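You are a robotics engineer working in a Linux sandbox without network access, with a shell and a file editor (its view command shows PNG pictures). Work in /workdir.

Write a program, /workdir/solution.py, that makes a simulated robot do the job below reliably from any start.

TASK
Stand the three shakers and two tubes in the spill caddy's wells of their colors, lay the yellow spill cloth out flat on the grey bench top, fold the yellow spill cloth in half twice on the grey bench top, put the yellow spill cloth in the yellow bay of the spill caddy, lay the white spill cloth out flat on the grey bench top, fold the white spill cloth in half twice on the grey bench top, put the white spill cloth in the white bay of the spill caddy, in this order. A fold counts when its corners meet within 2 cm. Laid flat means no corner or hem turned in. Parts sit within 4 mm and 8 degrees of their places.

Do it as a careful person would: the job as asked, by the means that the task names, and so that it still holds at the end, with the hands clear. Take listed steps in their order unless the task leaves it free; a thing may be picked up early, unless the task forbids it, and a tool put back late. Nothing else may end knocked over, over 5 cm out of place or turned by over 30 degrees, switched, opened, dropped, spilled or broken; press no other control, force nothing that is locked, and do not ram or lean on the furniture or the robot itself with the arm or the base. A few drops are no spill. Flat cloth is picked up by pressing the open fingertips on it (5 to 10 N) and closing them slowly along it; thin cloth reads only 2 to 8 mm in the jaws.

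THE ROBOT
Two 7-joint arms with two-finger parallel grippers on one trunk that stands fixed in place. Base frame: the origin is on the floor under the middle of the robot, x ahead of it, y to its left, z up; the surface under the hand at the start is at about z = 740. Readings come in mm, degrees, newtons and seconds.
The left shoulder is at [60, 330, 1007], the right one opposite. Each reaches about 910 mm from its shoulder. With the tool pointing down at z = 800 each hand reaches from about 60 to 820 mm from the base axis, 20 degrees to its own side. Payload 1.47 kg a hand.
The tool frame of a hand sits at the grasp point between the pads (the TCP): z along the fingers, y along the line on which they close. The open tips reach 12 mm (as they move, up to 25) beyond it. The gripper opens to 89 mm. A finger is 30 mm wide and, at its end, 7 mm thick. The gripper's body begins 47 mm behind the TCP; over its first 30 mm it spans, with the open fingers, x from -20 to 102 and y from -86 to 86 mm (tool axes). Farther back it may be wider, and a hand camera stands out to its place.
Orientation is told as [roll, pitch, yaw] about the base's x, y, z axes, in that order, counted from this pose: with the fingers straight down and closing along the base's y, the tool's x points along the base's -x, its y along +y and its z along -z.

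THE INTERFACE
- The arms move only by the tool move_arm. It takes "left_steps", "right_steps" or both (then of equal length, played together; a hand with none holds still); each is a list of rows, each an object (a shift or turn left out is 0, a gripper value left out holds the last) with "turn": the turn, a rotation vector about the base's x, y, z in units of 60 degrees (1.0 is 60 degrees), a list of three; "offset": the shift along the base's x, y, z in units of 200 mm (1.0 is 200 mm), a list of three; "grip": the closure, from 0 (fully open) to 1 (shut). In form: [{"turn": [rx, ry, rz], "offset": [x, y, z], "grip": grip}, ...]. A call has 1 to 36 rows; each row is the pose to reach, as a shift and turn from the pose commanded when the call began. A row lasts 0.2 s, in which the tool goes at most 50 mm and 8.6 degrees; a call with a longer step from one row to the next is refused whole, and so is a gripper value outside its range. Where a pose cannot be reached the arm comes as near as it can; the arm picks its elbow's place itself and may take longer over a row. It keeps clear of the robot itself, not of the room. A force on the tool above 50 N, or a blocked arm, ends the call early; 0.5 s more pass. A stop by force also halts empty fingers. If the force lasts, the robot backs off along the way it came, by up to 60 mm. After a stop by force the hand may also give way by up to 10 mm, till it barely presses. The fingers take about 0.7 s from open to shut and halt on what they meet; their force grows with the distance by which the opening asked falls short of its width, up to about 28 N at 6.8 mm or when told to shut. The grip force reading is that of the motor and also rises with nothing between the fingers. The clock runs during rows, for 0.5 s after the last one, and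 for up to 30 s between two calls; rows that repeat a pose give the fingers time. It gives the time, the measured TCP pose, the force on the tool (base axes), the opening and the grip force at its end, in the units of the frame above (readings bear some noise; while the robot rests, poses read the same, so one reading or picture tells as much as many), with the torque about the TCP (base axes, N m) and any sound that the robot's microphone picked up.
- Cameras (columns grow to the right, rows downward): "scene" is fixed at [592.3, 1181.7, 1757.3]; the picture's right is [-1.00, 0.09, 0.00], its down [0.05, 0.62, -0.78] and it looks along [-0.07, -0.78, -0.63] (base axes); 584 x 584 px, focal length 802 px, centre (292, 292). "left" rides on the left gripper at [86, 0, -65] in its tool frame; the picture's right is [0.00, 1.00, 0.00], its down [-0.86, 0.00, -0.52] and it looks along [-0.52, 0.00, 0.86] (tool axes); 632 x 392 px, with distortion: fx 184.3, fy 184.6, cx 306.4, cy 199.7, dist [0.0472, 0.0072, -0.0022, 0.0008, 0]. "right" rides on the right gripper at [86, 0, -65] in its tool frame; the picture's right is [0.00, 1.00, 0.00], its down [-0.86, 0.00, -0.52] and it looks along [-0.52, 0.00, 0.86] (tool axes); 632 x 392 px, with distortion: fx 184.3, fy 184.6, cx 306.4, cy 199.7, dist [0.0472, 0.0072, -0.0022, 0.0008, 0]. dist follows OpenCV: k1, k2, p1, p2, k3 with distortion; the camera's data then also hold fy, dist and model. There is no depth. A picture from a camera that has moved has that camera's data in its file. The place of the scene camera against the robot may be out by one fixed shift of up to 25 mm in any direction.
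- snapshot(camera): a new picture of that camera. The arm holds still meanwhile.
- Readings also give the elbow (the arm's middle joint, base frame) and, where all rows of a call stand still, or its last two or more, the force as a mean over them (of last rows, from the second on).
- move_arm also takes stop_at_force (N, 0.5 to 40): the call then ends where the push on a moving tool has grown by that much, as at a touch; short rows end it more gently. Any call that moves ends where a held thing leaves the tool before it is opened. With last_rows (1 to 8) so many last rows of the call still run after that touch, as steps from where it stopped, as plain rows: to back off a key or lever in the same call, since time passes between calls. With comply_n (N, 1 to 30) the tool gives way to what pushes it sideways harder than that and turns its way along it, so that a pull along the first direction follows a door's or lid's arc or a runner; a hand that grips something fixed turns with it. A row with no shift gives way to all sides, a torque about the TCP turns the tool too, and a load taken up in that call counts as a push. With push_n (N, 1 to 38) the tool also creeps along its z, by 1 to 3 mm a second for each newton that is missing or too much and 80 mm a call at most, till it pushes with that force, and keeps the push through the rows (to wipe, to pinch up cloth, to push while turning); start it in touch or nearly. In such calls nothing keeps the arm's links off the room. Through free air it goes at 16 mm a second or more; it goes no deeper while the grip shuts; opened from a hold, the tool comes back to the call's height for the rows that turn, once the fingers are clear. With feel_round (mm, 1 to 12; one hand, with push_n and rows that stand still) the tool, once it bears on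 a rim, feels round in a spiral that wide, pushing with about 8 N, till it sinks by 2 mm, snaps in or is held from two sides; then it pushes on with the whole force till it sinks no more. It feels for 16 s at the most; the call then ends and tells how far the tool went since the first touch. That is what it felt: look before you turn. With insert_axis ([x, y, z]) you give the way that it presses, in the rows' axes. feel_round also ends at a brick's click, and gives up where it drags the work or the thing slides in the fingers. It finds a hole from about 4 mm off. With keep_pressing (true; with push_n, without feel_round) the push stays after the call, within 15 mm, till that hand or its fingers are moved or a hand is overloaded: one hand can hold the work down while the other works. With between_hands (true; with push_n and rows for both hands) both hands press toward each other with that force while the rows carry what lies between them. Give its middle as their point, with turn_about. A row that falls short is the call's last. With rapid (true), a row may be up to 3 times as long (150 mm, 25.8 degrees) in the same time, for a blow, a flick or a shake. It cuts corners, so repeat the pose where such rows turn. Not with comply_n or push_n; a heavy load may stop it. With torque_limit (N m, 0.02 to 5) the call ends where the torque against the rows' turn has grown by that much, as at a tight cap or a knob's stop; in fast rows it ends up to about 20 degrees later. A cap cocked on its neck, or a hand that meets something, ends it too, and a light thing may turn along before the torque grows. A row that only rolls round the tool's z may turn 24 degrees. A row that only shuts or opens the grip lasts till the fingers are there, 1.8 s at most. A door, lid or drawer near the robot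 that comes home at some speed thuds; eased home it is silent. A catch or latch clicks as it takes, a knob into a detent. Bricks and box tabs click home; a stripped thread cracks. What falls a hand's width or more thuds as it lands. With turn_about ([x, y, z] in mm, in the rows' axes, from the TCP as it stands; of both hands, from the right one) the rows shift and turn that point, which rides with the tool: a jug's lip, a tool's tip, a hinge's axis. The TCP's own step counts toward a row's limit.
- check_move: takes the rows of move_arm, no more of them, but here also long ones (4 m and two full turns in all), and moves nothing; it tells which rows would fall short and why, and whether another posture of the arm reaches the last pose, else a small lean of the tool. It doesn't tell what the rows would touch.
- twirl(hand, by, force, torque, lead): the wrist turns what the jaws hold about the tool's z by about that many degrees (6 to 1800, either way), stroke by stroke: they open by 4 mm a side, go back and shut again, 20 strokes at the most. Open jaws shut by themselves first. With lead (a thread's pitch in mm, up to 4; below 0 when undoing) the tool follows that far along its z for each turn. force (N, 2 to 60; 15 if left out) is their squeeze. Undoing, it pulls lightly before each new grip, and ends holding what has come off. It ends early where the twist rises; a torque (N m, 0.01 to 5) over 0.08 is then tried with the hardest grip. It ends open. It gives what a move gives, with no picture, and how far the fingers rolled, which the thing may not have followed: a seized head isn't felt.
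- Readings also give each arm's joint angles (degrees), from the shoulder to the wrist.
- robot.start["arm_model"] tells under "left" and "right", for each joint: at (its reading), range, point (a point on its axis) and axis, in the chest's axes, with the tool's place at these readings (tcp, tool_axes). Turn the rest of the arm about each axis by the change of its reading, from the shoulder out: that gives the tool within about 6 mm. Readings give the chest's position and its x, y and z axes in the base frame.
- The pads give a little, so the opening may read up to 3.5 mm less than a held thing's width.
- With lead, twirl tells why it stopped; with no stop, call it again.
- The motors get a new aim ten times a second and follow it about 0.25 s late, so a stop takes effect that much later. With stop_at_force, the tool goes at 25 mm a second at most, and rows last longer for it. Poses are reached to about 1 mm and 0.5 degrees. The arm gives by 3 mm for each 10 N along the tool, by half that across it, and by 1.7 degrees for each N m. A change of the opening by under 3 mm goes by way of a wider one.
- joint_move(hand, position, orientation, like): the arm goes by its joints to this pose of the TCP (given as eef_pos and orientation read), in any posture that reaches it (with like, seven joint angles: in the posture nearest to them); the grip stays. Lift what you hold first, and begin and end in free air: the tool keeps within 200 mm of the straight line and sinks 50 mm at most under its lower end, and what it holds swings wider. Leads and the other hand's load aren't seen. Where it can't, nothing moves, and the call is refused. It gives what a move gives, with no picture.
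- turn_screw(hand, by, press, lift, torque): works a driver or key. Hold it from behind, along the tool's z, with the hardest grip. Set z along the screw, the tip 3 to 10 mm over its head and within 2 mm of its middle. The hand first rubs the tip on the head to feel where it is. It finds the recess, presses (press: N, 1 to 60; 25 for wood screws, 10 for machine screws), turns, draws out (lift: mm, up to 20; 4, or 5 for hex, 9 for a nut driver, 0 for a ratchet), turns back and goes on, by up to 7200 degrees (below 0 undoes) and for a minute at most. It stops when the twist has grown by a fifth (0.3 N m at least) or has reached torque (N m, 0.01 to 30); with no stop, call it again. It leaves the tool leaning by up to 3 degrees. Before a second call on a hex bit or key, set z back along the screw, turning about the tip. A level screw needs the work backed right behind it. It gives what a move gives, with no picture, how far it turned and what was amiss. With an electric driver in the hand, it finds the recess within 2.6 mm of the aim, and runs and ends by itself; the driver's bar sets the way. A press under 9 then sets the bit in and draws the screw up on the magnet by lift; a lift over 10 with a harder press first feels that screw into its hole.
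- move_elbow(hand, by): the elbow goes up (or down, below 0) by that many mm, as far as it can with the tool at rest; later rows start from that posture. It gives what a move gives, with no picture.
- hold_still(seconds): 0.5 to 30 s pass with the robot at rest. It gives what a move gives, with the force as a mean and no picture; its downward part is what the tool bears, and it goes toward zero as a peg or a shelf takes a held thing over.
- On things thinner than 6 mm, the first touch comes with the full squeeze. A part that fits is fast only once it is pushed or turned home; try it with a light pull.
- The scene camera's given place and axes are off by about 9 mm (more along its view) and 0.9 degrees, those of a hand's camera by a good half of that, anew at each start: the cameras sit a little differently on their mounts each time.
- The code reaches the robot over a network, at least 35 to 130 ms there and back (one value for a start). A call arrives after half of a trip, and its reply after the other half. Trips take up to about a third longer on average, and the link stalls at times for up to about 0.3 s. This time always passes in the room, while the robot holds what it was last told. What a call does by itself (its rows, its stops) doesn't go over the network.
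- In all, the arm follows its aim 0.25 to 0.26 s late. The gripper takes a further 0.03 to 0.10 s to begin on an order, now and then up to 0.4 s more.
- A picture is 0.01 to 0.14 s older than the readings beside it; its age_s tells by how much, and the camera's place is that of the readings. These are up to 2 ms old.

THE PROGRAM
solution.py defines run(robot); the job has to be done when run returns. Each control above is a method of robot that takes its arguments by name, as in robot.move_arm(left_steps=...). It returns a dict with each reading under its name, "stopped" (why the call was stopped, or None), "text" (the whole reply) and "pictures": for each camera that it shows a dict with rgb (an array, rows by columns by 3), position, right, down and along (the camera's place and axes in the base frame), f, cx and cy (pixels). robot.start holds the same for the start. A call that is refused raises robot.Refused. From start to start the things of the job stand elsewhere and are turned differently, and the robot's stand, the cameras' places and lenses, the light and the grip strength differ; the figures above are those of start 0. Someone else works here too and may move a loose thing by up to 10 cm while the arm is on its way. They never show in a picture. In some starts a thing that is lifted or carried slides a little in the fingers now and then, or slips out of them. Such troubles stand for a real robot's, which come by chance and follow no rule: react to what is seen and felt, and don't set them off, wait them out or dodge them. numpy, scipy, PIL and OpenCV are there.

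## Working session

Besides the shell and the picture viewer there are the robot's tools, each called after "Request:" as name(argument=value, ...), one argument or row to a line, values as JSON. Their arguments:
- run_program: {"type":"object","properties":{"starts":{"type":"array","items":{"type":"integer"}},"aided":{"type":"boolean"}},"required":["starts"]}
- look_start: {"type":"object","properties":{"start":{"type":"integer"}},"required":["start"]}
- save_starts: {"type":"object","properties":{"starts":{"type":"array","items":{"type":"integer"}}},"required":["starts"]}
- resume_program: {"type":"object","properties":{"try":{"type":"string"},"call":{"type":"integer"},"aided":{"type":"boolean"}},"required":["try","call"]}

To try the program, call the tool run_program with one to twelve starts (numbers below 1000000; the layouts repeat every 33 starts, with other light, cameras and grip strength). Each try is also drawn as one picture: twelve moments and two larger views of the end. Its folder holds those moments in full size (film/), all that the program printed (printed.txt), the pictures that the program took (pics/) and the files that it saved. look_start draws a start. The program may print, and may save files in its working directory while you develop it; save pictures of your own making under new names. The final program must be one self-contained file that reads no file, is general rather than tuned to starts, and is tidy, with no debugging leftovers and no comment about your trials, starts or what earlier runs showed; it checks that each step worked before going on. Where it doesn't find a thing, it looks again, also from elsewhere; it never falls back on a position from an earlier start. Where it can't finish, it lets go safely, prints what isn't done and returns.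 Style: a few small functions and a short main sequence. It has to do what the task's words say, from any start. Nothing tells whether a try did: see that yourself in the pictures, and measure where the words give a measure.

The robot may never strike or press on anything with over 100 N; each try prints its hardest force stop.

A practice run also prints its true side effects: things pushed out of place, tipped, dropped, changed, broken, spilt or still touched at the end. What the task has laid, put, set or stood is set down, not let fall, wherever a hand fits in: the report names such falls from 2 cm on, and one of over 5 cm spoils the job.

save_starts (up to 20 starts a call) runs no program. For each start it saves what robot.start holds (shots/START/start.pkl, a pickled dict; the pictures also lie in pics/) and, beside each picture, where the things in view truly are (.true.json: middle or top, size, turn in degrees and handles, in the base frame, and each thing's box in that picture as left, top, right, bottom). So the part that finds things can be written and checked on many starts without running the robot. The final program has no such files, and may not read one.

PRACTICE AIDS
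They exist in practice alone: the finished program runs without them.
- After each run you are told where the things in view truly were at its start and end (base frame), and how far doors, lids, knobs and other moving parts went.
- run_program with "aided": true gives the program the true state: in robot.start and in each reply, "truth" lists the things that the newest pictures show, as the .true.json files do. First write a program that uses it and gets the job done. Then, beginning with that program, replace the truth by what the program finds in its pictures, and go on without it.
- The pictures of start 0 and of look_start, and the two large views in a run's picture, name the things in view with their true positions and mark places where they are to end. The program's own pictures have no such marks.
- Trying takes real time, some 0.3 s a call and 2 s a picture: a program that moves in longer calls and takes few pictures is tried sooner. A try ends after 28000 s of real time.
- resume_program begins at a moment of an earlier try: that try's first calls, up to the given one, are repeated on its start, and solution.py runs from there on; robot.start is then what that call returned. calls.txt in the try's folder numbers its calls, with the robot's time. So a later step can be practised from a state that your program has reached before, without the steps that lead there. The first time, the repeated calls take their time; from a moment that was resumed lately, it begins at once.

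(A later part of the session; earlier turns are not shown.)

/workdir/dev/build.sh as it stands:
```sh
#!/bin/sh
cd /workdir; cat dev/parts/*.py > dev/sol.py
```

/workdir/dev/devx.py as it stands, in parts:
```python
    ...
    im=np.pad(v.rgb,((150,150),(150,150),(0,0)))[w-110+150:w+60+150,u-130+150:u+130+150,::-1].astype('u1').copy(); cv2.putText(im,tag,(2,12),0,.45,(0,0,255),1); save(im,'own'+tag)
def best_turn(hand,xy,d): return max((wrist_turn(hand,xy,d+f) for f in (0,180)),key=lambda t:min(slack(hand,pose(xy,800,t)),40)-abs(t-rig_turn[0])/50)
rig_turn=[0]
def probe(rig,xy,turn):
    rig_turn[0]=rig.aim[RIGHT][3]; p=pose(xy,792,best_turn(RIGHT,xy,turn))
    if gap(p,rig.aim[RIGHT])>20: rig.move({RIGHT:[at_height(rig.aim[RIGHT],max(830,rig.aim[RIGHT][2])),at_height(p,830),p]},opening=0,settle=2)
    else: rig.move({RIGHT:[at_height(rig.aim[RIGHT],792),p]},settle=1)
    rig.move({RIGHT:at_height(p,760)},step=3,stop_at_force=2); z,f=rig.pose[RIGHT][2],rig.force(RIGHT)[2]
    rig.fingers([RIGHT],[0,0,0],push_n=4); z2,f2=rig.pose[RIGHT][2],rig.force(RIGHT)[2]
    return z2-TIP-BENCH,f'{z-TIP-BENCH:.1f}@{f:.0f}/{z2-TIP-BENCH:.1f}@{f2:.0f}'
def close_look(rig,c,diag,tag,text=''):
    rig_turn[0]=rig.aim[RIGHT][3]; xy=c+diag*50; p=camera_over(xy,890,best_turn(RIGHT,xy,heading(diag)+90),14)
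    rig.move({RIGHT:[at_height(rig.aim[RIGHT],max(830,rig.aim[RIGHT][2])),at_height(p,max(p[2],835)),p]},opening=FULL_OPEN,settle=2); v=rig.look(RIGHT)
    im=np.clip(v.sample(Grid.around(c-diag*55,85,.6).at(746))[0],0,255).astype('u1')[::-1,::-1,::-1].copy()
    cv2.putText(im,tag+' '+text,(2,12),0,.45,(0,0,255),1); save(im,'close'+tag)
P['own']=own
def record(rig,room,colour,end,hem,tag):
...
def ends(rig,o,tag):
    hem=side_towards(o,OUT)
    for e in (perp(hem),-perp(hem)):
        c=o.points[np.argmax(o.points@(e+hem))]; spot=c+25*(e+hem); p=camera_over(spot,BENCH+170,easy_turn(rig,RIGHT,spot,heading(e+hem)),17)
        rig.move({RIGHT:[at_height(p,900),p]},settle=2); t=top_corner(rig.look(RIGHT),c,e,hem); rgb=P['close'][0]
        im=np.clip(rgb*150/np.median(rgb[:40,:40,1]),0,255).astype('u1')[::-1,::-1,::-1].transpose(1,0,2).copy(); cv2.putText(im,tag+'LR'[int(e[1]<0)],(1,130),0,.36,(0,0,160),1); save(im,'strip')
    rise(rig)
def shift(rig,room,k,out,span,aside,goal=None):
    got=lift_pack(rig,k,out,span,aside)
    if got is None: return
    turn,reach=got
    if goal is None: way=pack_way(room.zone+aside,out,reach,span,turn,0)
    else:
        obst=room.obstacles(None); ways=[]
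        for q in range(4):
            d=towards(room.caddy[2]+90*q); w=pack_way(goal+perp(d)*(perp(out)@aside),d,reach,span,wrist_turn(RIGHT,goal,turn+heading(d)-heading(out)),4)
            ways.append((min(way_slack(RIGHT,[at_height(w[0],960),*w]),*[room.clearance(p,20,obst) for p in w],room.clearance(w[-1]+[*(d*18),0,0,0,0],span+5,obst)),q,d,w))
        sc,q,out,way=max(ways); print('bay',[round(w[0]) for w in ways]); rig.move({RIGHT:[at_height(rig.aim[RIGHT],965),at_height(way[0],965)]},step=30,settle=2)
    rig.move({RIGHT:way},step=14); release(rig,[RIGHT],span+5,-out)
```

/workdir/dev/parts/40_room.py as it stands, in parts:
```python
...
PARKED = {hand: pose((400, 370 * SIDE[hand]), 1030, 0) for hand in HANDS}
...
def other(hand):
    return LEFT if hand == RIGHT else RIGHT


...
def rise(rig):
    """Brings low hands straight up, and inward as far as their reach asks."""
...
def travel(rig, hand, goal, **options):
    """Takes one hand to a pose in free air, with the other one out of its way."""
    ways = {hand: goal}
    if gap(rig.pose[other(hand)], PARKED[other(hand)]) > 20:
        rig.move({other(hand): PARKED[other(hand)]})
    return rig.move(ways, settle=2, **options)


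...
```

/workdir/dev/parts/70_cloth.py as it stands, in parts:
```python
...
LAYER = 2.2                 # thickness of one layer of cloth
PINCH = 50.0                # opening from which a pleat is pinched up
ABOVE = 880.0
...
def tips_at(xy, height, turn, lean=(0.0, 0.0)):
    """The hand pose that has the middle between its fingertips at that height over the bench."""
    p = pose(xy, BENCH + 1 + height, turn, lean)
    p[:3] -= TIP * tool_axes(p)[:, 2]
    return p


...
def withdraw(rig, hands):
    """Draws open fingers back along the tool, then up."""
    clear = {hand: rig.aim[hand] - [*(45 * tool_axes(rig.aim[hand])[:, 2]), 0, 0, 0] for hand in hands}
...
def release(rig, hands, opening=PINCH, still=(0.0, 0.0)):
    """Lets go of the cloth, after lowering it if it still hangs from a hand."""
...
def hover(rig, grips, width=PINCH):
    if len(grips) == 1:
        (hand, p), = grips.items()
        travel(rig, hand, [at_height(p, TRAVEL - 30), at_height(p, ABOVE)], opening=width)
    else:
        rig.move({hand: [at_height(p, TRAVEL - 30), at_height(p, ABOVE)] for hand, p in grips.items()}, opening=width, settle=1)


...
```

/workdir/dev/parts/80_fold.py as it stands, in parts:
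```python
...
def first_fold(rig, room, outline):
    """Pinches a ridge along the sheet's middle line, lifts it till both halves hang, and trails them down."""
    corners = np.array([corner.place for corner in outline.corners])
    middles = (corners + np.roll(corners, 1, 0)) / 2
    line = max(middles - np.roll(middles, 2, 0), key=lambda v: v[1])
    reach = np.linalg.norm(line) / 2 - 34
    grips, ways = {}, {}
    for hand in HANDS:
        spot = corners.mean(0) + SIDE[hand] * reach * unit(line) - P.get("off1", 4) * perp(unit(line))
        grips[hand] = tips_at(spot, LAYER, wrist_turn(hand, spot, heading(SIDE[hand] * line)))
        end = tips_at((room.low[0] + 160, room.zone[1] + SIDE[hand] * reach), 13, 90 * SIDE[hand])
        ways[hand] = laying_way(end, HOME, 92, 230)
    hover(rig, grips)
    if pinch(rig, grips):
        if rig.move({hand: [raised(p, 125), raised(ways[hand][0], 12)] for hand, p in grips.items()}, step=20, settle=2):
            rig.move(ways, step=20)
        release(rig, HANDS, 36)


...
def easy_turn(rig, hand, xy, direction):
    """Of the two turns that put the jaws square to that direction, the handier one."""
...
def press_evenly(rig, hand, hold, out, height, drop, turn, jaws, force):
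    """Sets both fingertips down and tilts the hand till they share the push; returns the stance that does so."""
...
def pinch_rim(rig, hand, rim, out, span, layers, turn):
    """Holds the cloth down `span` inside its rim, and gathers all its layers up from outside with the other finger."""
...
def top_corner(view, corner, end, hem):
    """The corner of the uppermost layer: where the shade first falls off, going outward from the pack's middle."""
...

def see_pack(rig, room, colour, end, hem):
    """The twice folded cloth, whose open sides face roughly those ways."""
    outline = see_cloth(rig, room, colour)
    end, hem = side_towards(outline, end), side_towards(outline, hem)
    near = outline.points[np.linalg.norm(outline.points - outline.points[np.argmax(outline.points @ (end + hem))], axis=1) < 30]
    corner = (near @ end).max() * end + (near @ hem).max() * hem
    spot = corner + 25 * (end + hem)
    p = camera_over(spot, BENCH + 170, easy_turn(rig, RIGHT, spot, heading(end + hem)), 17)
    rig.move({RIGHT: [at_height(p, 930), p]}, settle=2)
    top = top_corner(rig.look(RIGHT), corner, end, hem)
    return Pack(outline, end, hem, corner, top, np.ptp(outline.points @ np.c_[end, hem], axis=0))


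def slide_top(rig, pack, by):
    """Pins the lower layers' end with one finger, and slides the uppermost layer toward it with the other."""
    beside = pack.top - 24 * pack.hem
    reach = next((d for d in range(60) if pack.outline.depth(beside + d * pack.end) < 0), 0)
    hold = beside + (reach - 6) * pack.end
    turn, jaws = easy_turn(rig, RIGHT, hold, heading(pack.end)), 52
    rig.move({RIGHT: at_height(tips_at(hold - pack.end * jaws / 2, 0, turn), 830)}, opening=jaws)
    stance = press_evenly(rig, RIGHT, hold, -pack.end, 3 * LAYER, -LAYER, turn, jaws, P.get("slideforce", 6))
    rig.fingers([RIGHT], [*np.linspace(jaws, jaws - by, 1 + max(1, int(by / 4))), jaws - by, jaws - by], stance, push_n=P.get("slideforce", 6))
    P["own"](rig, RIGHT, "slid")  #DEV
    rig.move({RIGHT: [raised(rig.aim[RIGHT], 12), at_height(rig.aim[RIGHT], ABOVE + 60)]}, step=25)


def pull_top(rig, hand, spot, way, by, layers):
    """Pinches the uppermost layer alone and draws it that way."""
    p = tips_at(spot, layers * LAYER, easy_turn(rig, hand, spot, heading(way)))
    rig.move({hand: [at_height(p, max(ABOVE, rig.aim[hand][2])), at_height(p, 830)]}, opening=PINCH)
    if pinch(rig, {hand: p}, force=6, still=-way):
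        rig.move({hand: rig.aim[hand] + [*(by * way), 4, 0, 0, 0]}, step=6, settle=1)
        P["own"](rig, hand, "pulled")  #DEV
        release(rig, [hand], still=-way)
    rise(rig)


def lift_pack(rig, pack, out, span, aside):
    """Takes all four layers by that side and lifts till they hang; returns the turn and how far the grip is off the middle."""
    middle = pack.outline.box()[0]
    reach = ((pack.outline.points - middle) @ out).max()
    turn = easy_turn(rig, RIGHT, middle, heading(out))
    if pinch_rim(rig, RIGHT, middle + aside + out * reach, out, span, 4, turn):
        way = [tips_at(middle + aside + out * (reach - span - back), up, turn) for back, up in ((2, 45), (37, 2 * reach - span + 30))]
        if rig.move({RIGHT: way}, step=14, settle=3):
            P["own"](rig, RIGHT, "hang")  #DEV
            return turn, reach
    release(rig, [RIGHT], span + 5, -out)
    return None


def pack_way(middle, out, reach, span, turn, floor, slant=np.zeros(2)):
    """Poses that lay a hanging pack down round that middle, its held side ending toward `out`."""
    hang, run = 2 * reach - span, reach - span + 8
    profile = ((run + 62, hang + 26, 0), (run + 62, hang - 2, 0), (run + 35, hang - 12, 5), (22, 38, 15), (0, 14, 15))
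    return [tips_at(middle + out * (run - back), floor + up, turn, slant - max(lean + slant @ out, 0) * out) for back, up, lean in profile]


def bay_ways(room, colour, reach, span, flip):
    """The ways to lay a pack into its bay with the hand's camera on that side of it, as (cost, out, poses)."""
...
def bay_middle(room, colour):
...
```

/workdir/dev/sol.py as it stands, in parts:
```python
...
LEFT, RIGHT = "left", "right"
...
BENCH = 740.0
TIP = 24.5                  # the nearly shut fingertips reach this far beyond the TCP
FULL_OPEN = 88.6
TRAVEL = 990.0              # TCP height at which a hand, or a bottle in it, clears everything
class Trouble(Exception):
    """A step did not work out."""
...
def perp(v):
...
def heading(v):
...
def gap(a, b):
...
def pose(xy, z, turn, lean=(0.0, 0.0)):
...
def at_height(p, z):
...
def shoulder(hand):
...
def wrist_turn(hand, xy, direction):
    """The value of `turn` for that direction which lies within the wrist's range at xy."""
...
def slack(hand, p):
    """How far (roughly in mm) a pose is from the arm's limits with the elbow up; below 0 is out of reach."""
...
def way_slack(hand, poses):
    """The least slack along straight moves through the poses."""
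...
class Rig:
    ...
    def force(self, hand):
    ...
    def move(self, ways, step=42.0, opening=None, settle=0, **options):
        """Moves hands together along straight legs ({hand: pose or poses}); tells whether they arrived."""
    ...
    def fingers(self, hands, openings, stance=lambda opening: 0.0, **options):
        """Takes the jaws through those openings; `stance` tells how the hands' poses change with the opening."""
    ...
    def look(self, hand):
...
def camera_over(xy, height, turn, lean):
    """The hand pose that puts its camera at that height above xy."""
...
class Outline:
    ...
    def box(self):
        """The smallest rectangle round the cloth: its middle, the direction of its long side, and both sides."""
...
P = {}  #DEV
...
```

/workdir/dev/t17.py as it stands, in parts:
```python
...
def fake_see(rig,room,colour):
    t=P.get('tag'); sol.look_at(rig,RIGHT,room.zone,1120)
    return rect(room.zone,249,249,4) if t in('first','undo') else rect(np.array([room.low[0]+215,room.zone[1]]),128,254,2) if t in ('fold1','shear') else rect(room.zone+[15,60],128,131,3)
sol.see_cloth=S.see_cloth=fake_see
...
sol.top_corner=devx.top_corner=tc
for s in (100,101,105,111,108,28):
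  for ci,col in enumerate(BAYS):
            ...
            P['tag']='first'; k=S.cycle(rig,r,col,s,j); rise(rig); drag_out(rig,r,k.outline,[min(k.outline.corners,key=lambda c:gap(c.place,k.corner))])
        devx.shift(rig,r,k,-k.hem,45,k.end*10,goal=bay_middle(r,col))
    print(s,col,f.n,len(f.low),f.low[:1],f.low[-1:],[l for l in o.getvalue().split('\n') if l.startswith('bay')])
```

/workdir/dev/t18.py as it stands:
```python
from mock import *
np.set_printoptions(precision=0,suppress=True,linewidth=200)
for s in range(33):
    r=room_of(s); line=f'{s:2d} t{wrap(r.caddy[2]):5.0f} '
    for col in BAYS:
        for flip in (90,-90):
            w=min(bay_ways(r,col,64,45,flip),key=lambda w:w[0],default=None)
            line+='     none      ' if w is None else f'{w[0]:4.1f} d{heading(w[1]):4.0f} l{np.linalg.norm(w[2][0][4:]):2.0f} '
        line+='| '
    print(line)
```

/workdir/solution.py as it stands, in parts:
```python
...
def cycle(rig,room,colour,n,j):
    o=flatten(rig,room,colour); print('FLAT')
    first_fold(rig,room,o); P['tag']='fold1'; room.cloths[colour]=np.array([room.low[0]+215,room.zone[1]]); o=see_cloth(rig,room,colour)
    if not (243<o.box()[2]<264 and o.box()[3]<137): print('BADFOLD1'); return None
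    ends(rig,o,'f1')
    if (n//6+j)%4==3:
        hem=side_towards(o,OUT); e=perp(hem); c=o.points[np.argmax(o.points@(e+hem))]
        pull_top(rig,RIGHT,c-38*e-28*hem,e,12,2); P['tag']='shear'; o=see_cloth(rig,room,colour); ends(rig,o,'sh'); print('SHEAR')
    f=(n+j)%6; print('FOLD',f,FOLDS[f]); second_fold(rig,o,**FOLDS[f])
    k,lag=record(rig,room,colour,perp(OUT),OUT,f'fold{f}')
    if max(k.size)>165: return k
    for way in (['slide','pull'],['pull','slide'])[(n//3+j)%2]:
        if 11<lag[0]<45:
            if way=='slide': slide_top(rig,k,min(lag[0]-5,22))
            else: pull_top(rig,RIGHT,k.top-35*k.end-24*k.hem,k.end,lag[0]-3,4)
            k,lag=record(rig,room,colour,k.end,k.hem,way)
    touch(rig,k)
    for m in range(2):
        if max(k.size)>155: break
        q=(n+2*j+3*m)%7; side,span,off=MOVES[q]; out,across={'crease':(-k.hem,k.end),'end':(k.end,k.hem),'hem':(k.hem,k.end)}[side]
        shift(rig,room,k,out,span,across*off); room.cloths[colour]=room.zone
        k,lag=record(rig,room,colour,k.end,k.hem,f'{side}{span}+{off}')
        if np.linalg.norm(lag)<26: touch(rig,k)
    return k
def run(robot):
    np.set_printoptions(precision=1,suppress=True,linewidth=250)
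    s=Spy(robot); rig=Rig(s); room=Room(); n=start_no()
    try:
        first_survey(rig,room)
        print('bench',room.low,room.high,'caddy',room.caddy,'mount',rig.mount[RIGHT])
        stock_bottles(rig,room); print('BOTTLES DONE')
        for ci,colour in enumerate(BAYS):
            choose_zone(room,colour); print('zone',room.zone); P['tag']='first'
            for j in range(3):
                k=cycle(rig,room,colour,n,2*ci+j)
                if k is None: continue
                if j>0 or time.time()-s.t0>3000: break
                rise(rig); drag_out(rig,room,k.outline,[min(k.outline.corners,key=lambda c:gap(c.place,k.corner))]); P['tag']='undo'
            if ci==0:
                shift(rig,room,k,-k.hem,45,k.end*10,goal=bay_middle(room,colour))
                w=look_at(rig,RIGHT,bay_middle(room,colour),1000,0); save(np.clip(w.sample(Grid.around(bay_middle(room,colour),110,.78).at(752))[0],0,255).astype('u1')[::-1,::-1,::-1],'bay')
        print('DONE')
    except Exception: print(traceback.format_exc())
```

```bash
cd /workdir/dev; python3 - <<'E'
f='parts/80_fold.py'; s=open(f).read()
def sub(a,b):
    global s; assert a in s,a; s=s.replace(a,b)
sub('room.low[0] + 160','room.low[0] + 115')
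sub('''    p = camera_over(spot, BENCH + 170, easy_turn(rig, RIGHT, spot, heading(end + hem)), 17)
    rig.move({RIGHT: [at_height(p, 930), p]}, settle=2)
    top = top_corner(rig.look(RIGHT), corner, end, hem)
''','''    top = top_corner(close_look(rig, spot, heading(end + hem)), corner, end, hem)
''')
sub('def see_pack(','''def close_look(rig, xy, direction):
    """A picture from low over xy, with the camera on that side of the hand if the arm allows."""
    choices = (camera_over(xy, BENCH + 170, wrist_turn(RIGHT, xy, direction + swing), lean)
               for lean in (17, 30) for swing in (0, 90, -90, 180))
    p = max(choices, key=lambda p: min(slack(RIGHT, p), 15))
    travel(rig, RIGHT, [at_height(p, 930), p], opening=FULL_OPEN)
    return rig.look(RIGHT)


def nearer_hand(xy):
    return RIGHT if gap(xy, shoulder(RIGHT)) < 660 else LEFT


def see_pack(''')
i=s.index('    turn, jaws = easy_turn(rig, RIGHT, hold'); j=s.index('def pull_top(')
s=s[:i]+'''    hand, jaws = nearer_hand(hold), 52
    turn = easy_turn(rig, hand, hold, heading(pack.end))
    hover(rig, {hand: tips_at(hold - pack.end * jaws / 2, 0, turn)}, jaws)
    stance = press_evenly(rig, hand, hold, -pack.end, 3 * LAYER, -LAYER, turn, jaws, P.get("slideforce", 6))
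    rig.fingers([hand], [*np.linspace(jaws, jaws - by, 1 + max(1, int(by / 4))), jaws - by, jaws - by], stance, push_n=P.get("slideforce", 6))
    P["own"](rig, hand, "slid")  #DEV
    withdraw(rig, [hand])


'''+s[j:]
sub('def pull_top(rig, hand, spot','def pull_top(rig, spot')
sub('''    p = tips_at(spot, layers * LAYER, easy_turn(rig, hand, spot, heading(way)))
    rig.move({hand: [at_height(p, max(ABOVE, rig.aim[hand][2])), at_height(p, 830)]}, opening=PINCH)
''','''    hand = nearer_hand(spot)
    p = tips_at(spot, layers * LAYER, easy_turn(rig, hand, spot, heading(way)))
    hover(rig, {hand: p})
''')
sub('''        release(rig, [hand], still=-way)
    rise(rig)
''','''        release(rig, [hand], still=-way)
''')
i=s.index('def lift_pack('); j=s.index('def pack_way(')
s=s[:i]+'''def lift_pack(rig, hand, rim, out, reach, span, turn):
    """Takes all four layers by that rim and lifts till they hang; tells whether that worked."""
    if pinch_rim(rig, hand, rim, out, span, 4, turn):
        way = [tips_at(rim - out * (span + back), up, turn) for back, up in ((2, 45), (37, 2 * reach - span + 30))]
        if rig.move({hand: way}, step=14, settle=3):
            P["own"](rig, hand, "hang")  #DEV
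            return True
    release(rig, [hand], span + 5, -out)
    return False


'''+s[j:]
s+='''def stow(rig, room, colour, pack, span=45, aside=10):
    """Lifts the folded cloth by its crease and lays it into its bay."""
    out, middle, reach = -pack.hem, pack.outline.box()[0], pack.size[1] / 2
    rim = middle + out * reach + aside * pack.end
    plans = [(cost, turn, side, way) for flip in (90, -90) for turn in [wrist_turn(RIGHT, rim, heading(out) + flip)]
             if way_slack(RIGHT, [tips_at(rim - out * span / 2, up, turn, -15 * out) for up in (0, 150)]) > -5
             for cost, side, way in bay_ways(room, colour, reach, span, flip)]
    if not plans:
        raise Trouble(f"the {colour} bay is out of reach")
    _, turn, side, way = min(plans, key=lambda plan: plan[0])
    way = [p + [*(aside * (pack.end @ perp(out)) * perp(side)), 0, 0, 0, 0] for p in way]
    print("bay", turn, side, way[0])  #DEV
    if lift_pack(rig, RIGHT, rim, out, reach, span, turn):
        if rig.move({RIGHT: [at_height(rig.aim[RIGHT], 965), at_height(way[0], 965)]}, step=30, settle=2):
            rig.move({RIGHT: way}, step=14)
        release(rig, [RIGHT], span + 5, -side)


'''
open(f,'w').write(s)
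f='parts/70_cloth.py'; s=open(f).read()
sub('''    if len(grips) == 1:
        (hand, p), = grips.items()
        travel(rig, hand, [at_height(p, TRAVEL - 30), at_height(p, ABOVE)], opening=width)''','''    if len(grips) == 1:
        (hand, p), = grips.items()
        way = [at_height(p, TRAVEL - 30)] * (gap(p, rig.aim[hand]) > 150) + [at_height(p, ABOVE)]
        travel(rig, hand, way, opening=width)''')
open(f,'w').write(s)
f='parts/40_room.py'; s=open(f).read()
sub('''    ways = {hand: goal}
    if gap(rig.pose[other(hand)], PARKED[other(hand)]) > 20:
        rig.move({other(hand): PARKED[other(hand)]})
    return rig.move(ways, settle=2, **options)''','''    idle = rig.aim[other(hand)]
    if gap(idle, PARKED[other(hand)]) > 20:
        rig.move({other(hand): [at_height(idle, max(idle[2], ABOVE_ALL)), PARKED[other(hand)]]})
    return rig.move({hand: goal}, settle=2, **options)''')
s=s.replace('ABOVE_ALL','890')
open(f,'w').write(s)
f='devx.py'; s=open(f).read()
i=s.index('def best_turn'); j=s.index("P['own']=own")
s=s[:i]+'''def probe(rig,xy,d):
    h=nearer_hand(xy); p=pose(xy,792,easy_turn(rig,h,xy,d))
    if gap(p,rig.aim[h])>20 or rig.aim[h][2]>800: travel(rig,h,[at_height(rig.aim[h],max(830,rig.aim[h][2])),at_height(p,830),p],opening=0)
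    else: rig.move({h:[at_height(rig.aim[h],792),p]},settle=1)
    rig.move({h:at_height(p,760)},step=3,stop_at_force=2); z,f=rig.pose[h][2],rig.force(h)[2]
    rig.fingers([h],[0,0,0],push_n=4); z2,f2=rig.pose[h][2],rig.force(h)[2]
    return z2-TIP-BENCH,f'{z-TIP-BENCH:.1f}@{f:.0f}/{z2-TIP-BENCH:.1f}@{f2:.0f}'
'''+s[j:]
sub('heading(diag)+90)','heading(diag))')
sub('''p=camera_over(spot,BENCH+170,easy_turn(rig,RIGHT,spot,heading(e+hem)),17)
        rig.move({RIGHT:[at_height(p,900),p]},settle=2); t=top_corner(rig.look(RIGHT),c,e,hem)''','''t=top_corner(close_look(rig,spot,heading(e+hem)),c,e,hem)''')
s=s[:s.index('def shift(')]+'''def shift(rig,room,k,out,span,aside):
    middle=k.outline.box()[0]; reach=((k.outline.points-middle)@out).max(); rim=middle+aside+out*reach; h=nearer_hand(rim); turn=easy_turn(rig,h,rim,heading(out))
    if lift_pack(rig,h,rim,out,reach,span,turn):
        rig.move({h:pack_way(room.zone+[-25,0]+aside,out,reach,span,turn,0)},step=14); release(rig,[h],span+5,-out)
'''
open(f,'w').write(s)
f='../solution.py'; s=open(f).read()
sub('pull_top(rig,RIGHT,c','pull_top(rig,c'); sub('pull_top(rig,RIGHT,k','pull_top(rig,k'); sub('room.low[0]+215','room.low[0]+170')
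sub('shift(rig,room,k,-k.hem,45,k.end*10,goal=bay_middle(room,colour))','stow(rig,room,colour,k)')
open(f,'w').write(s)
f='t17.py'; s=open(f).read()
sub('devx.shift(rig,r,k,-k.hem,45,k.end*10,goal=bay_middle(r,col))','stow(rig,r,col,k)'); sub('room.low[0]+215','room.low[0]+170'); sub('room.zone+[15,60]','room.zone+[-30,60]'); sub('len(f.low),f.low[:1],f.low[-1:]','len(f.low),min([w for w in f.low if w[0]==RIGHT],key=lambda w:w[2],default=0),min([w for w in f.low if w[0]==LEFT],key=lambda w:w[2],default=0)'); sub('(100,101,105,111,108,28)','(100,101,111,108,28,23)')
open(f,'w').write(s)
E
sh build.sh; python3 t17.py
```

```text
100 yellow 374 58 0 ('left', array([369.,  53., 796.,   2.,   2., -48.]), -34) ['bay 92.00421333312987 [ 1. -0.] [ 497. -592.  878. -113.    0.    0.]']
100 white 371 44 0 ('left', array([370., 128., 781.,   2.,   2., -48.]), -35) ['bay 92.00421333312988 [ 1. -0.] [ 331. -523.  878. -113.    0.    0.]']
101 yellow 389 0 0 0 ['bay 93.01240372657773 [-1.  1.] [ 468. -423.  878.   41.    0.    0.]']
101 white 389 0 0 0 ['bay 93.01240372657773 [-1.  1.] [ 604. -305.  878.   41.    0.    0.]']
111 yellow 432 58 0 ('left', array([370.,  87., 781.,   2.,   2., -48.]), -40) ['bay 93.01240372657776 [ 1. -1.] [ 541. -504.  878. -147.    0.    0.]']
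111 white 431 47 0 ('left', array([370., 128., 781.,   2.,   2., -48.]), -35) ['bay 93.01240372657779 [1. 1.] [ 384. -690.  878.  -57.    0.    0.]']
108 yellow 375 7 ('right', array([ 328., -280.,  826.,   69.,   14.,   -5.]), -13) 0 ['bay 93.01240372657776 [-1.  0.] [ 446. -325.  878.   69.    0.    0.]']
108 white 389 0 0 0 ['bay 93.01239323616026 [-1.  0.] [ 510. -156.  878.   69.    0.    0.]']Traceback (most recent call last):
  File "/workdir/dev/t17.py", line 17, in <module>
    stow(rig,r,col,k)
    ~~~~^^^^^^^^^^^^^
  File "/workdir/dev/sol.py", line 1528, in stow
    raise Trouble(f"the {colour} bay is out of reach")
sol.Trouble: the yellow bay is out of reach
```

```bash
cd /workdir/dev; sed -i 's/slant - max(lean + slant @ out, 0) \* out/slant - lean * out/' parts/80_fold.py; sh build.sh; python3 t18.py | grep -E "none|l[234]"; sed -i 's/(100,101,111,108,28,23)/(28,23,10)/' t17.py; python3 t17.py
```

```text
 4 t -117 -1.7 d -27 l 0 -1.7 d  63 l 0 |  1.0 d -27 l20 -0.3 d  63 l10 | 
23 t   90 -1.1 d -90 l 0  0.8 d  -0 l20 | -1.7 d -90 l 0 -1.7 d  -0 l 0 | 
28 yellow 383 13 ('right', array([ 775., -231.,  828.,  -83.,   -5.,   -0.]), -26) 0 ['bay 92.00421333312991 [1. 0.] [ 657. -246.  878.  -83.   10.    2.]']
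28 white 385 0 0 0 ['bay 92.00421333312991 [1. 0.] [ 483. -269.  878.  -83.    0.    0.]']
23 yellow 369 24 ('right', array([385.,  88., 766., -87.,  19.,   1.]), -14) ('left', array([441., 116., 785.,   2.,   2., -48.]), -19) ['bay -86.98759627342224 [-0. -1.] [ 720. -415.  878.   -0.    0.    0.]']
23 white 371 16 0 ('left', array([441., 116., 785.,   2.,   2., -48.]), -19) ['bay 93.01240372657776 [ 1. -0.] [ 488. -487.  878.  -90.    0.    0.]']
10 yellow 371 47 0 ('left', array([370., 126., 781.,   2.,   2., -48.]), -36) ['bay 92.00421333312985 [-0.  1.] [ 536. -412.  878.   10.    0.    0.]']
10 white 371 44 0 ('left', array([370., 128., 781.,   2.,   2., -48.]), -35) ['bay 92.00421333312988 [-0.  1.] [ 713. -380.  878.   10.    0.    0.]']
```

Request:
run_program(
  starts=[124,125,126,127,128,129,130,131,132,133,134,135],
)

```text
start 124: the program ran to its end; ended at 1435 s after 628 calls; force stops 0; side effects: none; picture: runs/016_start124/film.png
truly, at the start (base frame, mm): spill caddy middle [526.0, -443.0, 756.0], turned 126.0 degrees; orange acid neutralizer shaker middle [683.0, -18.0, 787.0], turned -92.0 degrees; blue base neutralizer shaker middle [617.0, -98.0, 787.0], turned 69.0 degrees; purple absorbent shaker middle [662.0, 114.0, 787.0], turned 52.0 degrees; black waste bag tube middle [501.0, -172.0, 780.0], turned 121.0 degrees; green test strip tube middle [638.0, 51.0, 780.0], turned -31.0 degrees; yellow spill cloth middle [775.0, 297.0, 759.0]; grey bench top top [649.0, -148.0, 740.0], turned -90.0 degrees; yellow bay of the spill caddy top [617.0, -415.0, 744.0], turned 126.0 degrees; white spill cloth middle [557.0, 368.0, 759.0]; white bay of the spill caddy top [471.0, -520.0, 744.0], turned 126.0 degrees
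truly, at the end (base frame, mm): spill caddy middle [522.0, -445.0, 756.0], turned 125.0 degrees; orange acid neutralizer shaker middle [587.0, -288.0, 791.0], turned -99.0 degrees; blue base neutralizer shaker middle [523.0, -333.0, 791.0], turned 46.0 degrees; purple absorbent shaker middle [459.0, -377.0, 791.0], turned 24.0 degrees; black waste bag tube middle [403.0, -418.0, 784.0], turned 147.0 degrees; green test strip tube middle [350.0, -455.0, 784.0], turned -102.0 degrees; yellow spill cloth middle [615.0, -416.0, 757.0]; grey bench top top [649.0, -148.0, 740.0], turned -90.0 degrees; yellow bay of the spill caddy top [613.0, -418.0, 744.0], turned 125.0 degrees; white spill cloth middle [436.0, 26.0, 755.0]; white bay of the spill caddy top [466.0, -522.0, 744.0], turned 125.0 degrees; folded teal scrub top middle [478.0, 638.0, 769.0], turned -89.0 degrees

start 125: the program ran to its end; ended at 1733 s after 804 calls; force stops 0; side effects: none; picture: runs/016_start125/film.png
truly, at the start (base frame, mm): spill caddy middle [616.0, -309.0, 756.0], turned 70.0 degrees; orange acid neutralizer shaker middle [434.0, -10.0, 787.0], turned 60.0 degrees; blue base neutralizer shaker middle [634.0, 67.0, 787.0], turned -103.0 degrees; purple absorbent shaker middle [607.0, 259.0, 787.0], turned 178.0 degrees; black waste bag tube middle [727.0, 152.0, 780.0], turned 31.0 degrees; green test strip tube middle [705.0, 86.0, 780.0], turned 55.0 degrees; yellow spill cloth middle [775.0, 397.0, 759.0]; grey bench top top [649.0, -48.0, 740.0], turned -90.0 degrees; yellow bay of the spill caddy top [690.0, -368.0, 744.0], turned 70.0 degrees; white spill cloth middle [559.0, 485.0, 759.0]; white bay of the spill caddy top [522.0, -306.0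, 744.0], turned 70.0 degrees
truly, at the end (base frame, mm): spill caddy middle [616.0, -309.0, 756.0], turned 70.0 degrees; orange acid neutralizer shaker middle [783.0, -272.0, 791.0], turned 26.0 degrees; blue base neutralizer shaker middle [710.0, -245.0, 791.0], turned -130.0 degrees; purple absorbent shaker middle [636.0, -218.0, 791.0], turned 130.0 degrees; black waste bag tube middle [571.0, -195.0, 784.0], turned -13.0 degrees; green test strip tube middle [511.0, -173.0, 784.0], turned 27.0 degrees; yellow spill cloth middle [690.0, -363.0, 759.0]; grey bench top top [649.0, -48.0, 740.0], turned -90.0 degrees; white spill cloth middle [433.0, 96.0, 754.0]; white bay of the spill caddy top [522.0, -306.0, 744.0], turned 70.0 degrees

start 126: the program ran to its end; ended at 1104 s after 501 calls; force stops 0; side effects: none; picture: runs/016_start126/film.png
truly, at the start (base frame, mm): spill caddy middle [587.0, -410.0, 756.0], turned 29.0 degrees; orange acid neutralizer shaker middle [446.0, -141.0, 787.0], turned 25.0 degrees; blue base neutralizer shaker middle [714.0, -81.0, 787.0], turned 47.0 degrees; purple absorbent shaker middle [679.0, 40.0, 787.0], turned -139.0 degrees; black waste bag tube middle [577.0, -118.0, 780.0], turned 58.0 degrees; green test strip tube middle [674.0, 185.0, 780.0], turned 174.0 degrees; yellow spill cloth middle [728.0, 248.0, 761.0]; grey bench top top [599.0, -198.0, 740.0], turned -90.0 degrees; yellow bay of the spill caddy top [604.0, -504.0, 744.0], turned 29.0 degrees; white spill cloth middle [576.0, 338.0, 758.0]; white bay of the spill caddy top [517.0, -346.0, 744.0], turned 29.0 degrees
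truly, at the end (base frame, mm): spill caddy middle [586.0, -410.0, 756.0], turned 29.0 degrees; orange acid neutralizer shaker middle [735.0, -492.0, 791.0], turned -44.0 degrees; blue base neutralizer shaker middle [698.0, -424.0, 791.0], turned -12.0 degrees; purple absorbent shaker middle [662.0, -355.0, 791.0], turned 158.0 degrees; yellow spill cloth middle [485.0, 37.0, 743.0]; grey bench top top [599.0, -198.0, 740.0], turned -90.0 degrees; yellow bay of the spill caddy top [604.0, -504.0, 744.0], turned 29.0 degrees; white spill cloth middle [576.0, 338.0, 758.0]; white bay of the spill caddy top [517.0, -346.0, 744.0], turned 29.0 degrees

start 127: the program ran to its end; ended at 2031 s after 896 calls; force stops 3, the hardest at 68 N; side effects: none; picture: runs/016_start127/film.png
truly, at the start (base frame, mm): spill caddy middle [628.0, -209.0, 756.0], turned 97.0 degrees; orange acid neutralizer shaker middle [481.0, 122.0, 787.0], turned 15.0 degrees; blue base neutralizer shaker middle [580.0, 99.0, 787.0], turned -103.0 degrees; purple absorbent shaker middle [742.0, 66.0, 787.0], turned -162.0 degrees; black waste bag tube middle [592.0, 249.0, 780.0], turned 46.0 degrees; green test strip tube middle [679.0, 137.0, 780.0], turned -180.0 degrees; yellow spill cloth middle [725.0, 347.0, 759.0]; grey bench top top [599.0, -98.0, 740.0], turned -90.0 degrees; yellow bay of the spill caddy top [721.0, -227.0, 744.0], turned 97.0 degrees; white spill cloth middle [576.0, 438.0, 758.0]; white bay of the spill caddy top [543.0, -251.0, 744.0], turned 97.0 degrees
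truly, at the end (base frame, mm): spill caddy middle [628.0, -210.0, 756.0], turned 98.0 degrees; orange acid neutralizer shaker middle [759.0, -100.0, 791.0], turned -14.0 degrees; blue base neutralizer shaker middle [681.0, -109.0, 791.0], turned -109.0 degrees; purple absorbent shaker middle [604.0, -119.0, 791.0], turned -170.0 degrees; black waste bag tube middle [534.0, -129.0, 784.0], turned 21.0 degrees; green test strip tube middle [471.0, -138.0, 784.0], turned -177.0 degrees; yellow spill cloth middle [712.0, -233.0, 765.0]; grey bench top top [599.0, -98.0, 740.0], turned -90.0 degrees; white spill cloth middle [367.0, 149.0, 754.0]; white bay of the spill caddy top [543.0, -251.0, 744.0], turned 98.0 degrees; folded teal scrub top middle [428.0, 688.0, 769.0], turned -89.0 degrees; folded teal scrub top middle [435.0, 691.0, 749.0], turned -91.0 degrees

start 128: the program ran to its end; ended at 1683 s after 779 calls; force stops 0; side effects: none; picture: runs/016_start128/film.png
truly, at the start (base frame, mm): spill caddy middle [405.0, -348.0, 756.0], turned 9.0 degrees; orange acid neutralizer shaker middle [628.0, 8.0, 787.0], turned -58.0 degrees; blue base neutralizer shaker middle [608.0, -88.0, 787.0], turned -43.0 degrees; purple absorbent shaker middle [749.0, -105.0, 787.0], turned 142.0 degrees; black waste bag tube middle [396.0, -66.0, 780.0], turned -146.0 degrees; green test strip tube middle [512.0, -64.0, 780.0], turned -110.0 degrees; yellow spill cloth middle [726.0, 347.0, 759.0]; grey bench top top [599.0, -98.0, 740.0], turned -90.0 degrees; yellow bay of the spill caddy top [389.0, -442.0, 744.0], turned 9.0 degrees; white spill cloth middle [576.0, 438.0, 758.0]; white bay of the spill caddy top [361.0, -264.0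, 744.0], turned 9.0 degrees
truly, at the end (base frame, mm): spill caddy middle [404.0, -348.0, 756.0], turned 9.0 degrees; orange acid neutralizer shaker middle [516.0, -476.0, 791.0], turned -136.0 degrees; blue base neutralizer shaker middle [504.0, -399.0, 791.0], turned -91.0 degrees; purple absorbent shaker middle [494.0, -321.0, 791.0], turned 65.0 degrees; black waste bag tube middle [481.0, -253.0, 784.0], turned -174.0 degrees; green test strip tube middle [472.0, -190.0, 784.0], turned -166.0 degrees; yellow spill cloth middle [381.0, -433.0, 760.0]; grey bench top top [599.0, -98.0, 740.0], turned -90.0 degrees; yellow bay of the spill caddy top [388.0, -442.0, 744.0], turned 9.0 degrees; white spill cloth middle [377.0, 77.0, 753.0]; white bay of the spill caddy top [360.0, -264.0, 744.0], turned 9.0 degrees; folded teal scrub top middle [429.0, 688.0, 769.0], turned -89.0 degrees; folded teal scrub top middle [436.0, 691.0, 749.0], turned -91.0 degrees

start 129: the program ran to its end; ended at 473 s after 334 calls; force stops 0; side effects: none; picture: runs/016_start129/film.png
truly, at the start (base frame, mm): spill caddy middle [475.0, -381.0, 756.0], turned 96.0 degrees; orange acid neutralizer shaker middle [731.0, -53.0, 787.0], turned -179.0 degrees; blue base neutralizer shaker middle [577.0, -29.0, 787.0], turned 4.0 degrees; purple absorbent shaker middle [490.0, 31.0, 787.0], turned 4.0 degrees; black waste bag tube middle [573.0, -175.0, 780.0], turned 62.0 degrees; green test strip tube middle [517.0, -112.0, 780.0], turned -130.0 degrees; yellow spill cloth middle [725.0, 247.0, 759.0]; grey bench top top [599.0, -198.0, 740.0], turned -90.0 degrees; yellow bay of the spill caddy top [568.0, -401.0, 744.0], turned 96.0 degrees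; white spill cloth middle [523.0, 331.0, 759.0]; white bay of the spill caddy top [389.0, -421.0, 744.0], turned 96.0 degrees
truly, at the end (base frame, mm): spill caddy middle [475.0, -381.0, 756.0], turned 96.0 degrees; orange acid neutralizer shaker middle [731.0, -53.0, 787.0], turned -179.0 degrees; blue base neutralizer shaker middle [577.0, -29.0, 787.0], turned 4.0 degrees; purple absorbent shaker middle [490.0, 31.0, 787.0], turned 4.0 degrees; black waste bag tube middle [573.0, -175.0, 780.0], turned 62.0 degrees; green test strip tube middle [517.0, -112.0, 780.0], turned -130.0 degrees; yellow spill cloth middle [725.0, 247.0, 759.0]; grey bench top top [599.0, -198.0, 740.0], turned -90.0 degrees; yellow bay of the spill caddy top [568.0, -401.0, 744.0], turned 96.0 degrees; white spill cloth middle [523.0, 331.0, 759.0]; white bay of the spill caddy top [389.0, -421.0, 744.0], turned 96.0 degrees; folded teal scrub top middle [428.0, 588.0, 769.0], turned -89.0 degrees

start 130: the program ran to its end; ended at 1459 s after 696 calls; force stops 0; side effects: none; picture: runs/016_start130/film.png
truly, at the start (base frame, mm): spill caddy middle [475.0, -371.0, 756.0], turned 113.0 degrees; orange acid neutralizer shaker middle [499.0, 83.0, 787.0], turned 36.0 degrees; blue base neutralizer shaker middle [733.0, -83.0, 787.0], turned -102.0 degrees; purple absorbent shaker middle [607.0, 28.0, 787.0], turned 69.0 degrees; black waste bag tube middle [533.0, -27.0, 780.0], turned 26.0 degrees; green test strip tube middle [651.0, -84.0, 780.0], turned 156.0 degrees; yellow spill cloth middle [725.0, 247.0, 759.0]; grey bench top top [599.0, -198.0, 740.0], turned -90.0 degrees; yellow bay of the spill caddy top [570.0, -363.0, 744.0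], turned 113.0 degrees; white spill cloth middle [576.0, 338.0, 758.0]; white bay of the spill caddy top [404.0, -434.0, 744.0], turned 113.0 degrees; folded teal scrub top middle [428.0, 588.0, 769.0], turned -89.0 degrees; folded teal scrub top middle [435.0, 591.0, 749.0], turned -91.0 degrees
truly, at the end (base frame, mm): spill caddy middle [475.0, -371.0, 756.0], turned 113.0 degrees; orange acid neutralizer shaker middle [570.0, -230.0, 791.0], turned 18.0 degrees; blue base neutralizer shaker middle [498.0, -260.0, 791.0], turned -113.0 degrees; purple absorbent shaker middle [426.0, -291.0, 791.0], turned 41.0 degrees; black waste bag tube middle [362.0, -319.0, 784.0], turned 130.0 degrees; green test strip tube middle [304.0, -344.0, 784.0], turned 130.0 degrees; yellow spill cloth middle [576.0, -371.0, 756.0]; grey bench top top [599.0, -198.0, 740.0], turned -90.0 degrees; yellow bay of the spill caddy top [569.0, -363.0, 744.0], turned 113.0 degrees; white spill cloth middle [372.0, 40.0, 761.0]; white bay of the spill caddy top [404.0, -434.0, 744.0], turned 113.0 degrees; folded teal scrub top middle [428.0, 588.0, 769.0], turned -89.0 degrees; folded teal scrub top middle [435.0, 591.0, 749.0], turned -91.0 degrees

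start 131: the program ran to its end; ended at 1344 s after 608 calls; force stops 1, the hardest at 51 N; side effects: none; picture: runs/016_start131/film.png
truly, at the start (base frame, mm): spill caddy middle [448.0, -481.0, 756.0], turned -69.0 degrees; orange acid neutralizer shaker middle [422.0, -132.0, 787.0], turned -160.0 degrees; blue base neutralizer shaker middle [611.0, -149.0, 787.0], turned -161.0 degrees; purple absorbent shaker middle [744.0, -192.0, 787.0], turned -74.0 degrees; black waste bag tube middle [565.0, -226.0, 780.0], turned 159.0 degrees; green test strip tube middle [622.0, -61.0, 780.0], turned 66.0 degrees; yellow spill cloth middle [726.0, 197.0, 759.0]; grey bench top top [599.0, -248.0, 740.0], turned -90.0 degrees; yellow bay of the spill caddy top [353.0, -486.0, 744.0], turned -69.0 degrees; white spill cloth middle [576.0, 288.0, 758.0]; white bay of the spill caddy top [521.0, -421.0, 744.0], turned -69.0 degrees
truly, at the end (base frame, mm): spill caddy middle [448.0, -481.0, 756.0], turned -69.0 degrees; orange acid neutralizer shaker middle [345.0, -619.0, 791.0], turned 126.0 degrees; blue base neutralizer shaker middle [418.0, -591.0, 791.0], turned 161.0 degrees; purple absorbent shaker middle [491.0, -563.0, 791.0], turned -84.0 degrees; black waste bag tube middle [558.0, -538.0, 784.0], turned -130.0 degrees; green test strip tube middle [616.0, -516.0, 784.0], turned 23.0 degrees; yellow spill cloth middle [350.0, -497.0, 757.0]; grey bench top top [599.0, -248.0, 740.0], turned -90.0 degrees; yellow bay of the spill caddy top [353.0, -485.0, 744.0], turned -69.0 degrees; white spill cloth middle [388.0, 93.0, 753.0]; white bay of the spill caddy top [521.0, -421.0, 744.0], turned -69.0 degrees; folded teal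 scrub top middle [428.0, 538.0, 769.0], turned -89.0 degrees; folded teal scrub top middle [435.0, 541.0, 749.0], turned -91.0 degrees

start 132: the program ran to its end; ended at 1392 s after 669 calls; force stops 0; side effects: none; picture: runs/016_start132/film.png
truly, at the start (base frame, mm): spill caddy middle [436.0, -390.0, 756.0], turned 107.0 degrees; orange acid neutralizer shaker middle [503.0, -135.0, 787.0], turned -74.0 degrees; blue base neutralizer shaker middle [532.0, -62.0, 787.0], turned 178.0 degrees; purple absorbent shaker middle [808.0, 47.0, 787.0], turned 160.0 degrees; black waste bag tube middle [732.0, 16.0, 780.0], turned -96.0 degrees; green test strip tube middle [744.0, 136.0, 780.0], turned 138.0 degrees; yellow spill cloth middle [726.0, 347.0, 759.0]; grey bench top top [599.0, -98.0, 740.0], turned -90.0 degrees; yellow bay of the spill caddy top [531.0, -392.0, 744.0], turned 107.0 degrees; white spill cloth middle [512.0, 419.0, 760.0]; white bay of the spill caddy top [358.0, -444.0, 744.0], turned 107.0 degrees
truly, at the end (base frame, mm): spill caddy middle [438.0, -390.0, 756.0], turned 107.0 degrees; orange acid neutralizer shaker middle [548.0, -258.0, 791.0], turned -103.0 degrees; blue base neutralizer shaker middle [473.0, -282.0, 791.0], turned 156.0 degrees; purple absorbent shaker middle [399.0, -306.0, 791.0], turned 168.0 degrees; black waste bag tube middle [333.0, -326.0, 784.0], turned -31.0 degrees; green test strip tube middle [271.0, -346.0, 784.0], turned -155.0 degrees; yellow spill cloth middle [531.0, -387.0, 756.0]; grey bench top top [599.0, -98.0, 740.0], turned -90.0 degrees; white spill cloth middle [375.0, 17.0, 755.0]; folded teal scrub top middle [429.0, 688.0, 769.0], turned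 -89.0 degrees; folded teal scrub top middle [436.0, 691.0, 749.0], turned -91.0 degrees

start 133: the program ran to its end; ended at 1411 s after 652 calls; force stops 0; side effects: none; picture: runs/016_start133/film.png
truly, at the start (base frame, mm): spill caddy middle [487.0, -545.0, 756.0], turned 67.0 degrees; orange acid neutralizer shaker middle [589.0, -301.0, 787.0], turned -82.0 degrees; blue base neutralizer shaker middle [688.0, -77.0, 787.0], turned -118.0 degrees; purple absorbent shaker middle [495.0, -252.0, 787.0], turned 179.0 degrees; black waste bag tube middle [407.0, -109.0, 780.0], turned -158.0 degrees; green test strip tube middle [774.0, -21.0, 780.0], turned -148.0 degrees; yellow spill cloth middle [726.0, 147.0, 759.0]; grey bench top top [599.0, -298.0, 740.0], turned -90.0 degrees; yellow bay of the spill caddy top [558.0, -607.0, 744.0], turned 67.0 degrees; white spill cloth middle [576.0, 238.0, 758.0]; white bay of the spill caddy top [392.0, -538.0, 744.0], turned 67.0 degrees
truly, at the end (base frame, mm): spill caddy middle [483.0, -543.0, 756.0], turned 67.0 degrees; orange acid neutralizer shaker middle [651.0, -515.0, 791.0], turned -103.0 degrees; blue base neutralizer shaker middle [579.0, -484.0, 791.0], turned -157.0 degrees; purple absorbent shaker middle [508.0, -454.0, 791.0], turned 153.0 degrees; black waste bag tube middle [443.0, -426.0, 784.0], turned 155.0 degrees; green test strip tube middle [385.0, -400.0, 784.0], turned 130.0 degrees; yellow spill cloth middle [552.0, -618.0, 759.0]; grey bench top top [599.0, -298.0, 740.0], turned -90.0 degrees; white spill cloth middle [378.0, 15.0, 751.0]; white bay of the spill caddy top [389.0, -535.0, 744.0], turned 67.0 degrees; folded teal scrub top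 middle [428.0, 488.0, 769.0], turned -89.0 degrees; folded teal scrub top middle [435.0, 491.0, 749.0], turned -91.0 degrees

start 134: the program ran to its end; ended at 1603 s after 768 calls; force stops 0; side effects: none; picture: runs/016_start134/film.png
truly, at the start (base frame, mm): spill caddy middle [508.0, -347.0, 756.0], turned -49.0 degrees; orange acid neutralizer shaker middle [395.0, -3.0, 787.0], turned -101.0 degrees; blue base neutralizer shaker middle [499.0, 132.0, 787.0], turned 1.0 degrees; purple absorbent shaker middle [615.0, 80.0, 787.0], turned 109.0 degrees; black waste bag tube middle [552.0, -68.0, 780.0], turned 107.0 degrees; green test strip tube middle [854.0, -36.0, 780.0], turned 169.0 degrees; yellow spill cloth middle [726.0, 347.0, 759.0]; grey bench top top [599.0, -98.0, 740.0], turned -90.0 degrees; yellow bay of the spill caddy top [420.0, -384.0, 744.0], turned -49.0 degrees; white spill cloth middle [517.0, 435.0, 761.0]; white bay of the spill caddy top [556.0, -265.0, 744.0], turned -49.0 degrees
truly, at the end (base frame, mm): spill caddy middle [507.0, -347.0, 756.0], turned -49.0 degrees; orange acid neutralizer shaker middle [458.0, -510.0, 791.0], turned -178.0 degrees; blue base neutralizer shaker middle [517.0, -460.0, 791.0], turned 124.0 degrees; purple absorbent shaker middle [576.0, -409.0, 791.0], turned 95.0 degrees; black waste bag tube middle [629.0, -362.0, 784.0], turned 93.0 degrees; green test strip tube middle [677.0, -319.0, 784.0], turned 75.0 degrees; yellow spill cloth middle [475.0, 91.0, 745.0]; grey bench top top [599.0, -98.0, 740.0], turned -90.0 degrees; yellow bay of the spill caddy top [420.0, -383.0, 744.0], turned -49.0 degrees; white spill cloth middle [517.0, 435.0, 761.0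]; white bay of the spill caddy top [556.0, -265.0, 744.0], turned -49.0 degrees

start 135: the program ran to its end; ended at 1646 s after 749 calls; force stops 0; side effects: none; picture: runs/016_start135/film.png
truly, at the start (base frame, mm): spill caddy middle [517.0, -452.0, 756.0], turned -42.0 degrees; orange acid neutralizer shaker middle [651.0, 125.0, 787.0], turned 1.0 degrees; blue base neutralizer shaker middle [773.0, -21.0, 787.0], turned -67.0 degrees; purple absorbent shaker middle [532.0, -134.0, 787.0], turned -137.0 degrees; black waste bag tube middle [698.0, -86.0, 780.0], turned 168.0 degrees; green test strip tube middle [637.0, 1.0, 780.0], turned -33.0 degrees; yellow spill cloth middle [725.0, 247.0, 759.0]; grey bench top top [599.0, -198.0, 740.0], turned -90.0 degrees; yellow bay of the spill caddy top [434.0, -498.0, 744.0], turned -42.0 degrees; white spill cloth middle [576.0, 338.0, 758.0]; white bay of the spill caddy top [556.0, -365.0, 744.0], turned -42.0 degrees
truly, at the end (base frame, mm): spill caddy middle [516.0, -451.0, 756.0], turned -43.0 degrees; orange acid neutralizer shaker middle [486.0, -619.0, 791.0], turned -71.0 degrees; blue base neutralizer shaker middle [539.0, -563.0, 791.0], turned -57.0 degrees; purple absorbent shaker middle [592.0, -504.0, 791.0], turned -178.0 degrees; black waste bag tube middle [639.0, -453.0, 784.0], turned -75.0 degrees; green test strip tube middle [682.0, -406.0, 784.0], turned 35.0 degrees; yellow spill cloth middle [435.0, -498.0, 757.0]; grey bench top top [599.0, -198.0, 740.0], turned -90.0 degrees; yellow bay of the spill caddy top [433.0, -497.0, 744.0], turned -43.0 degrees; white spill cloth middle [379.0, 16.0, 753.0]; white bay of the spill caddy top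 [555.0, -365.0, 744.0], turned -43.0 degrees; folded teal scrub top middle [428.0, 588.0, 769.0], turned -89.0 degrees; folded teal scrub top middle [435.0, 591.0, 749.0], turned -91.0 degrees
```

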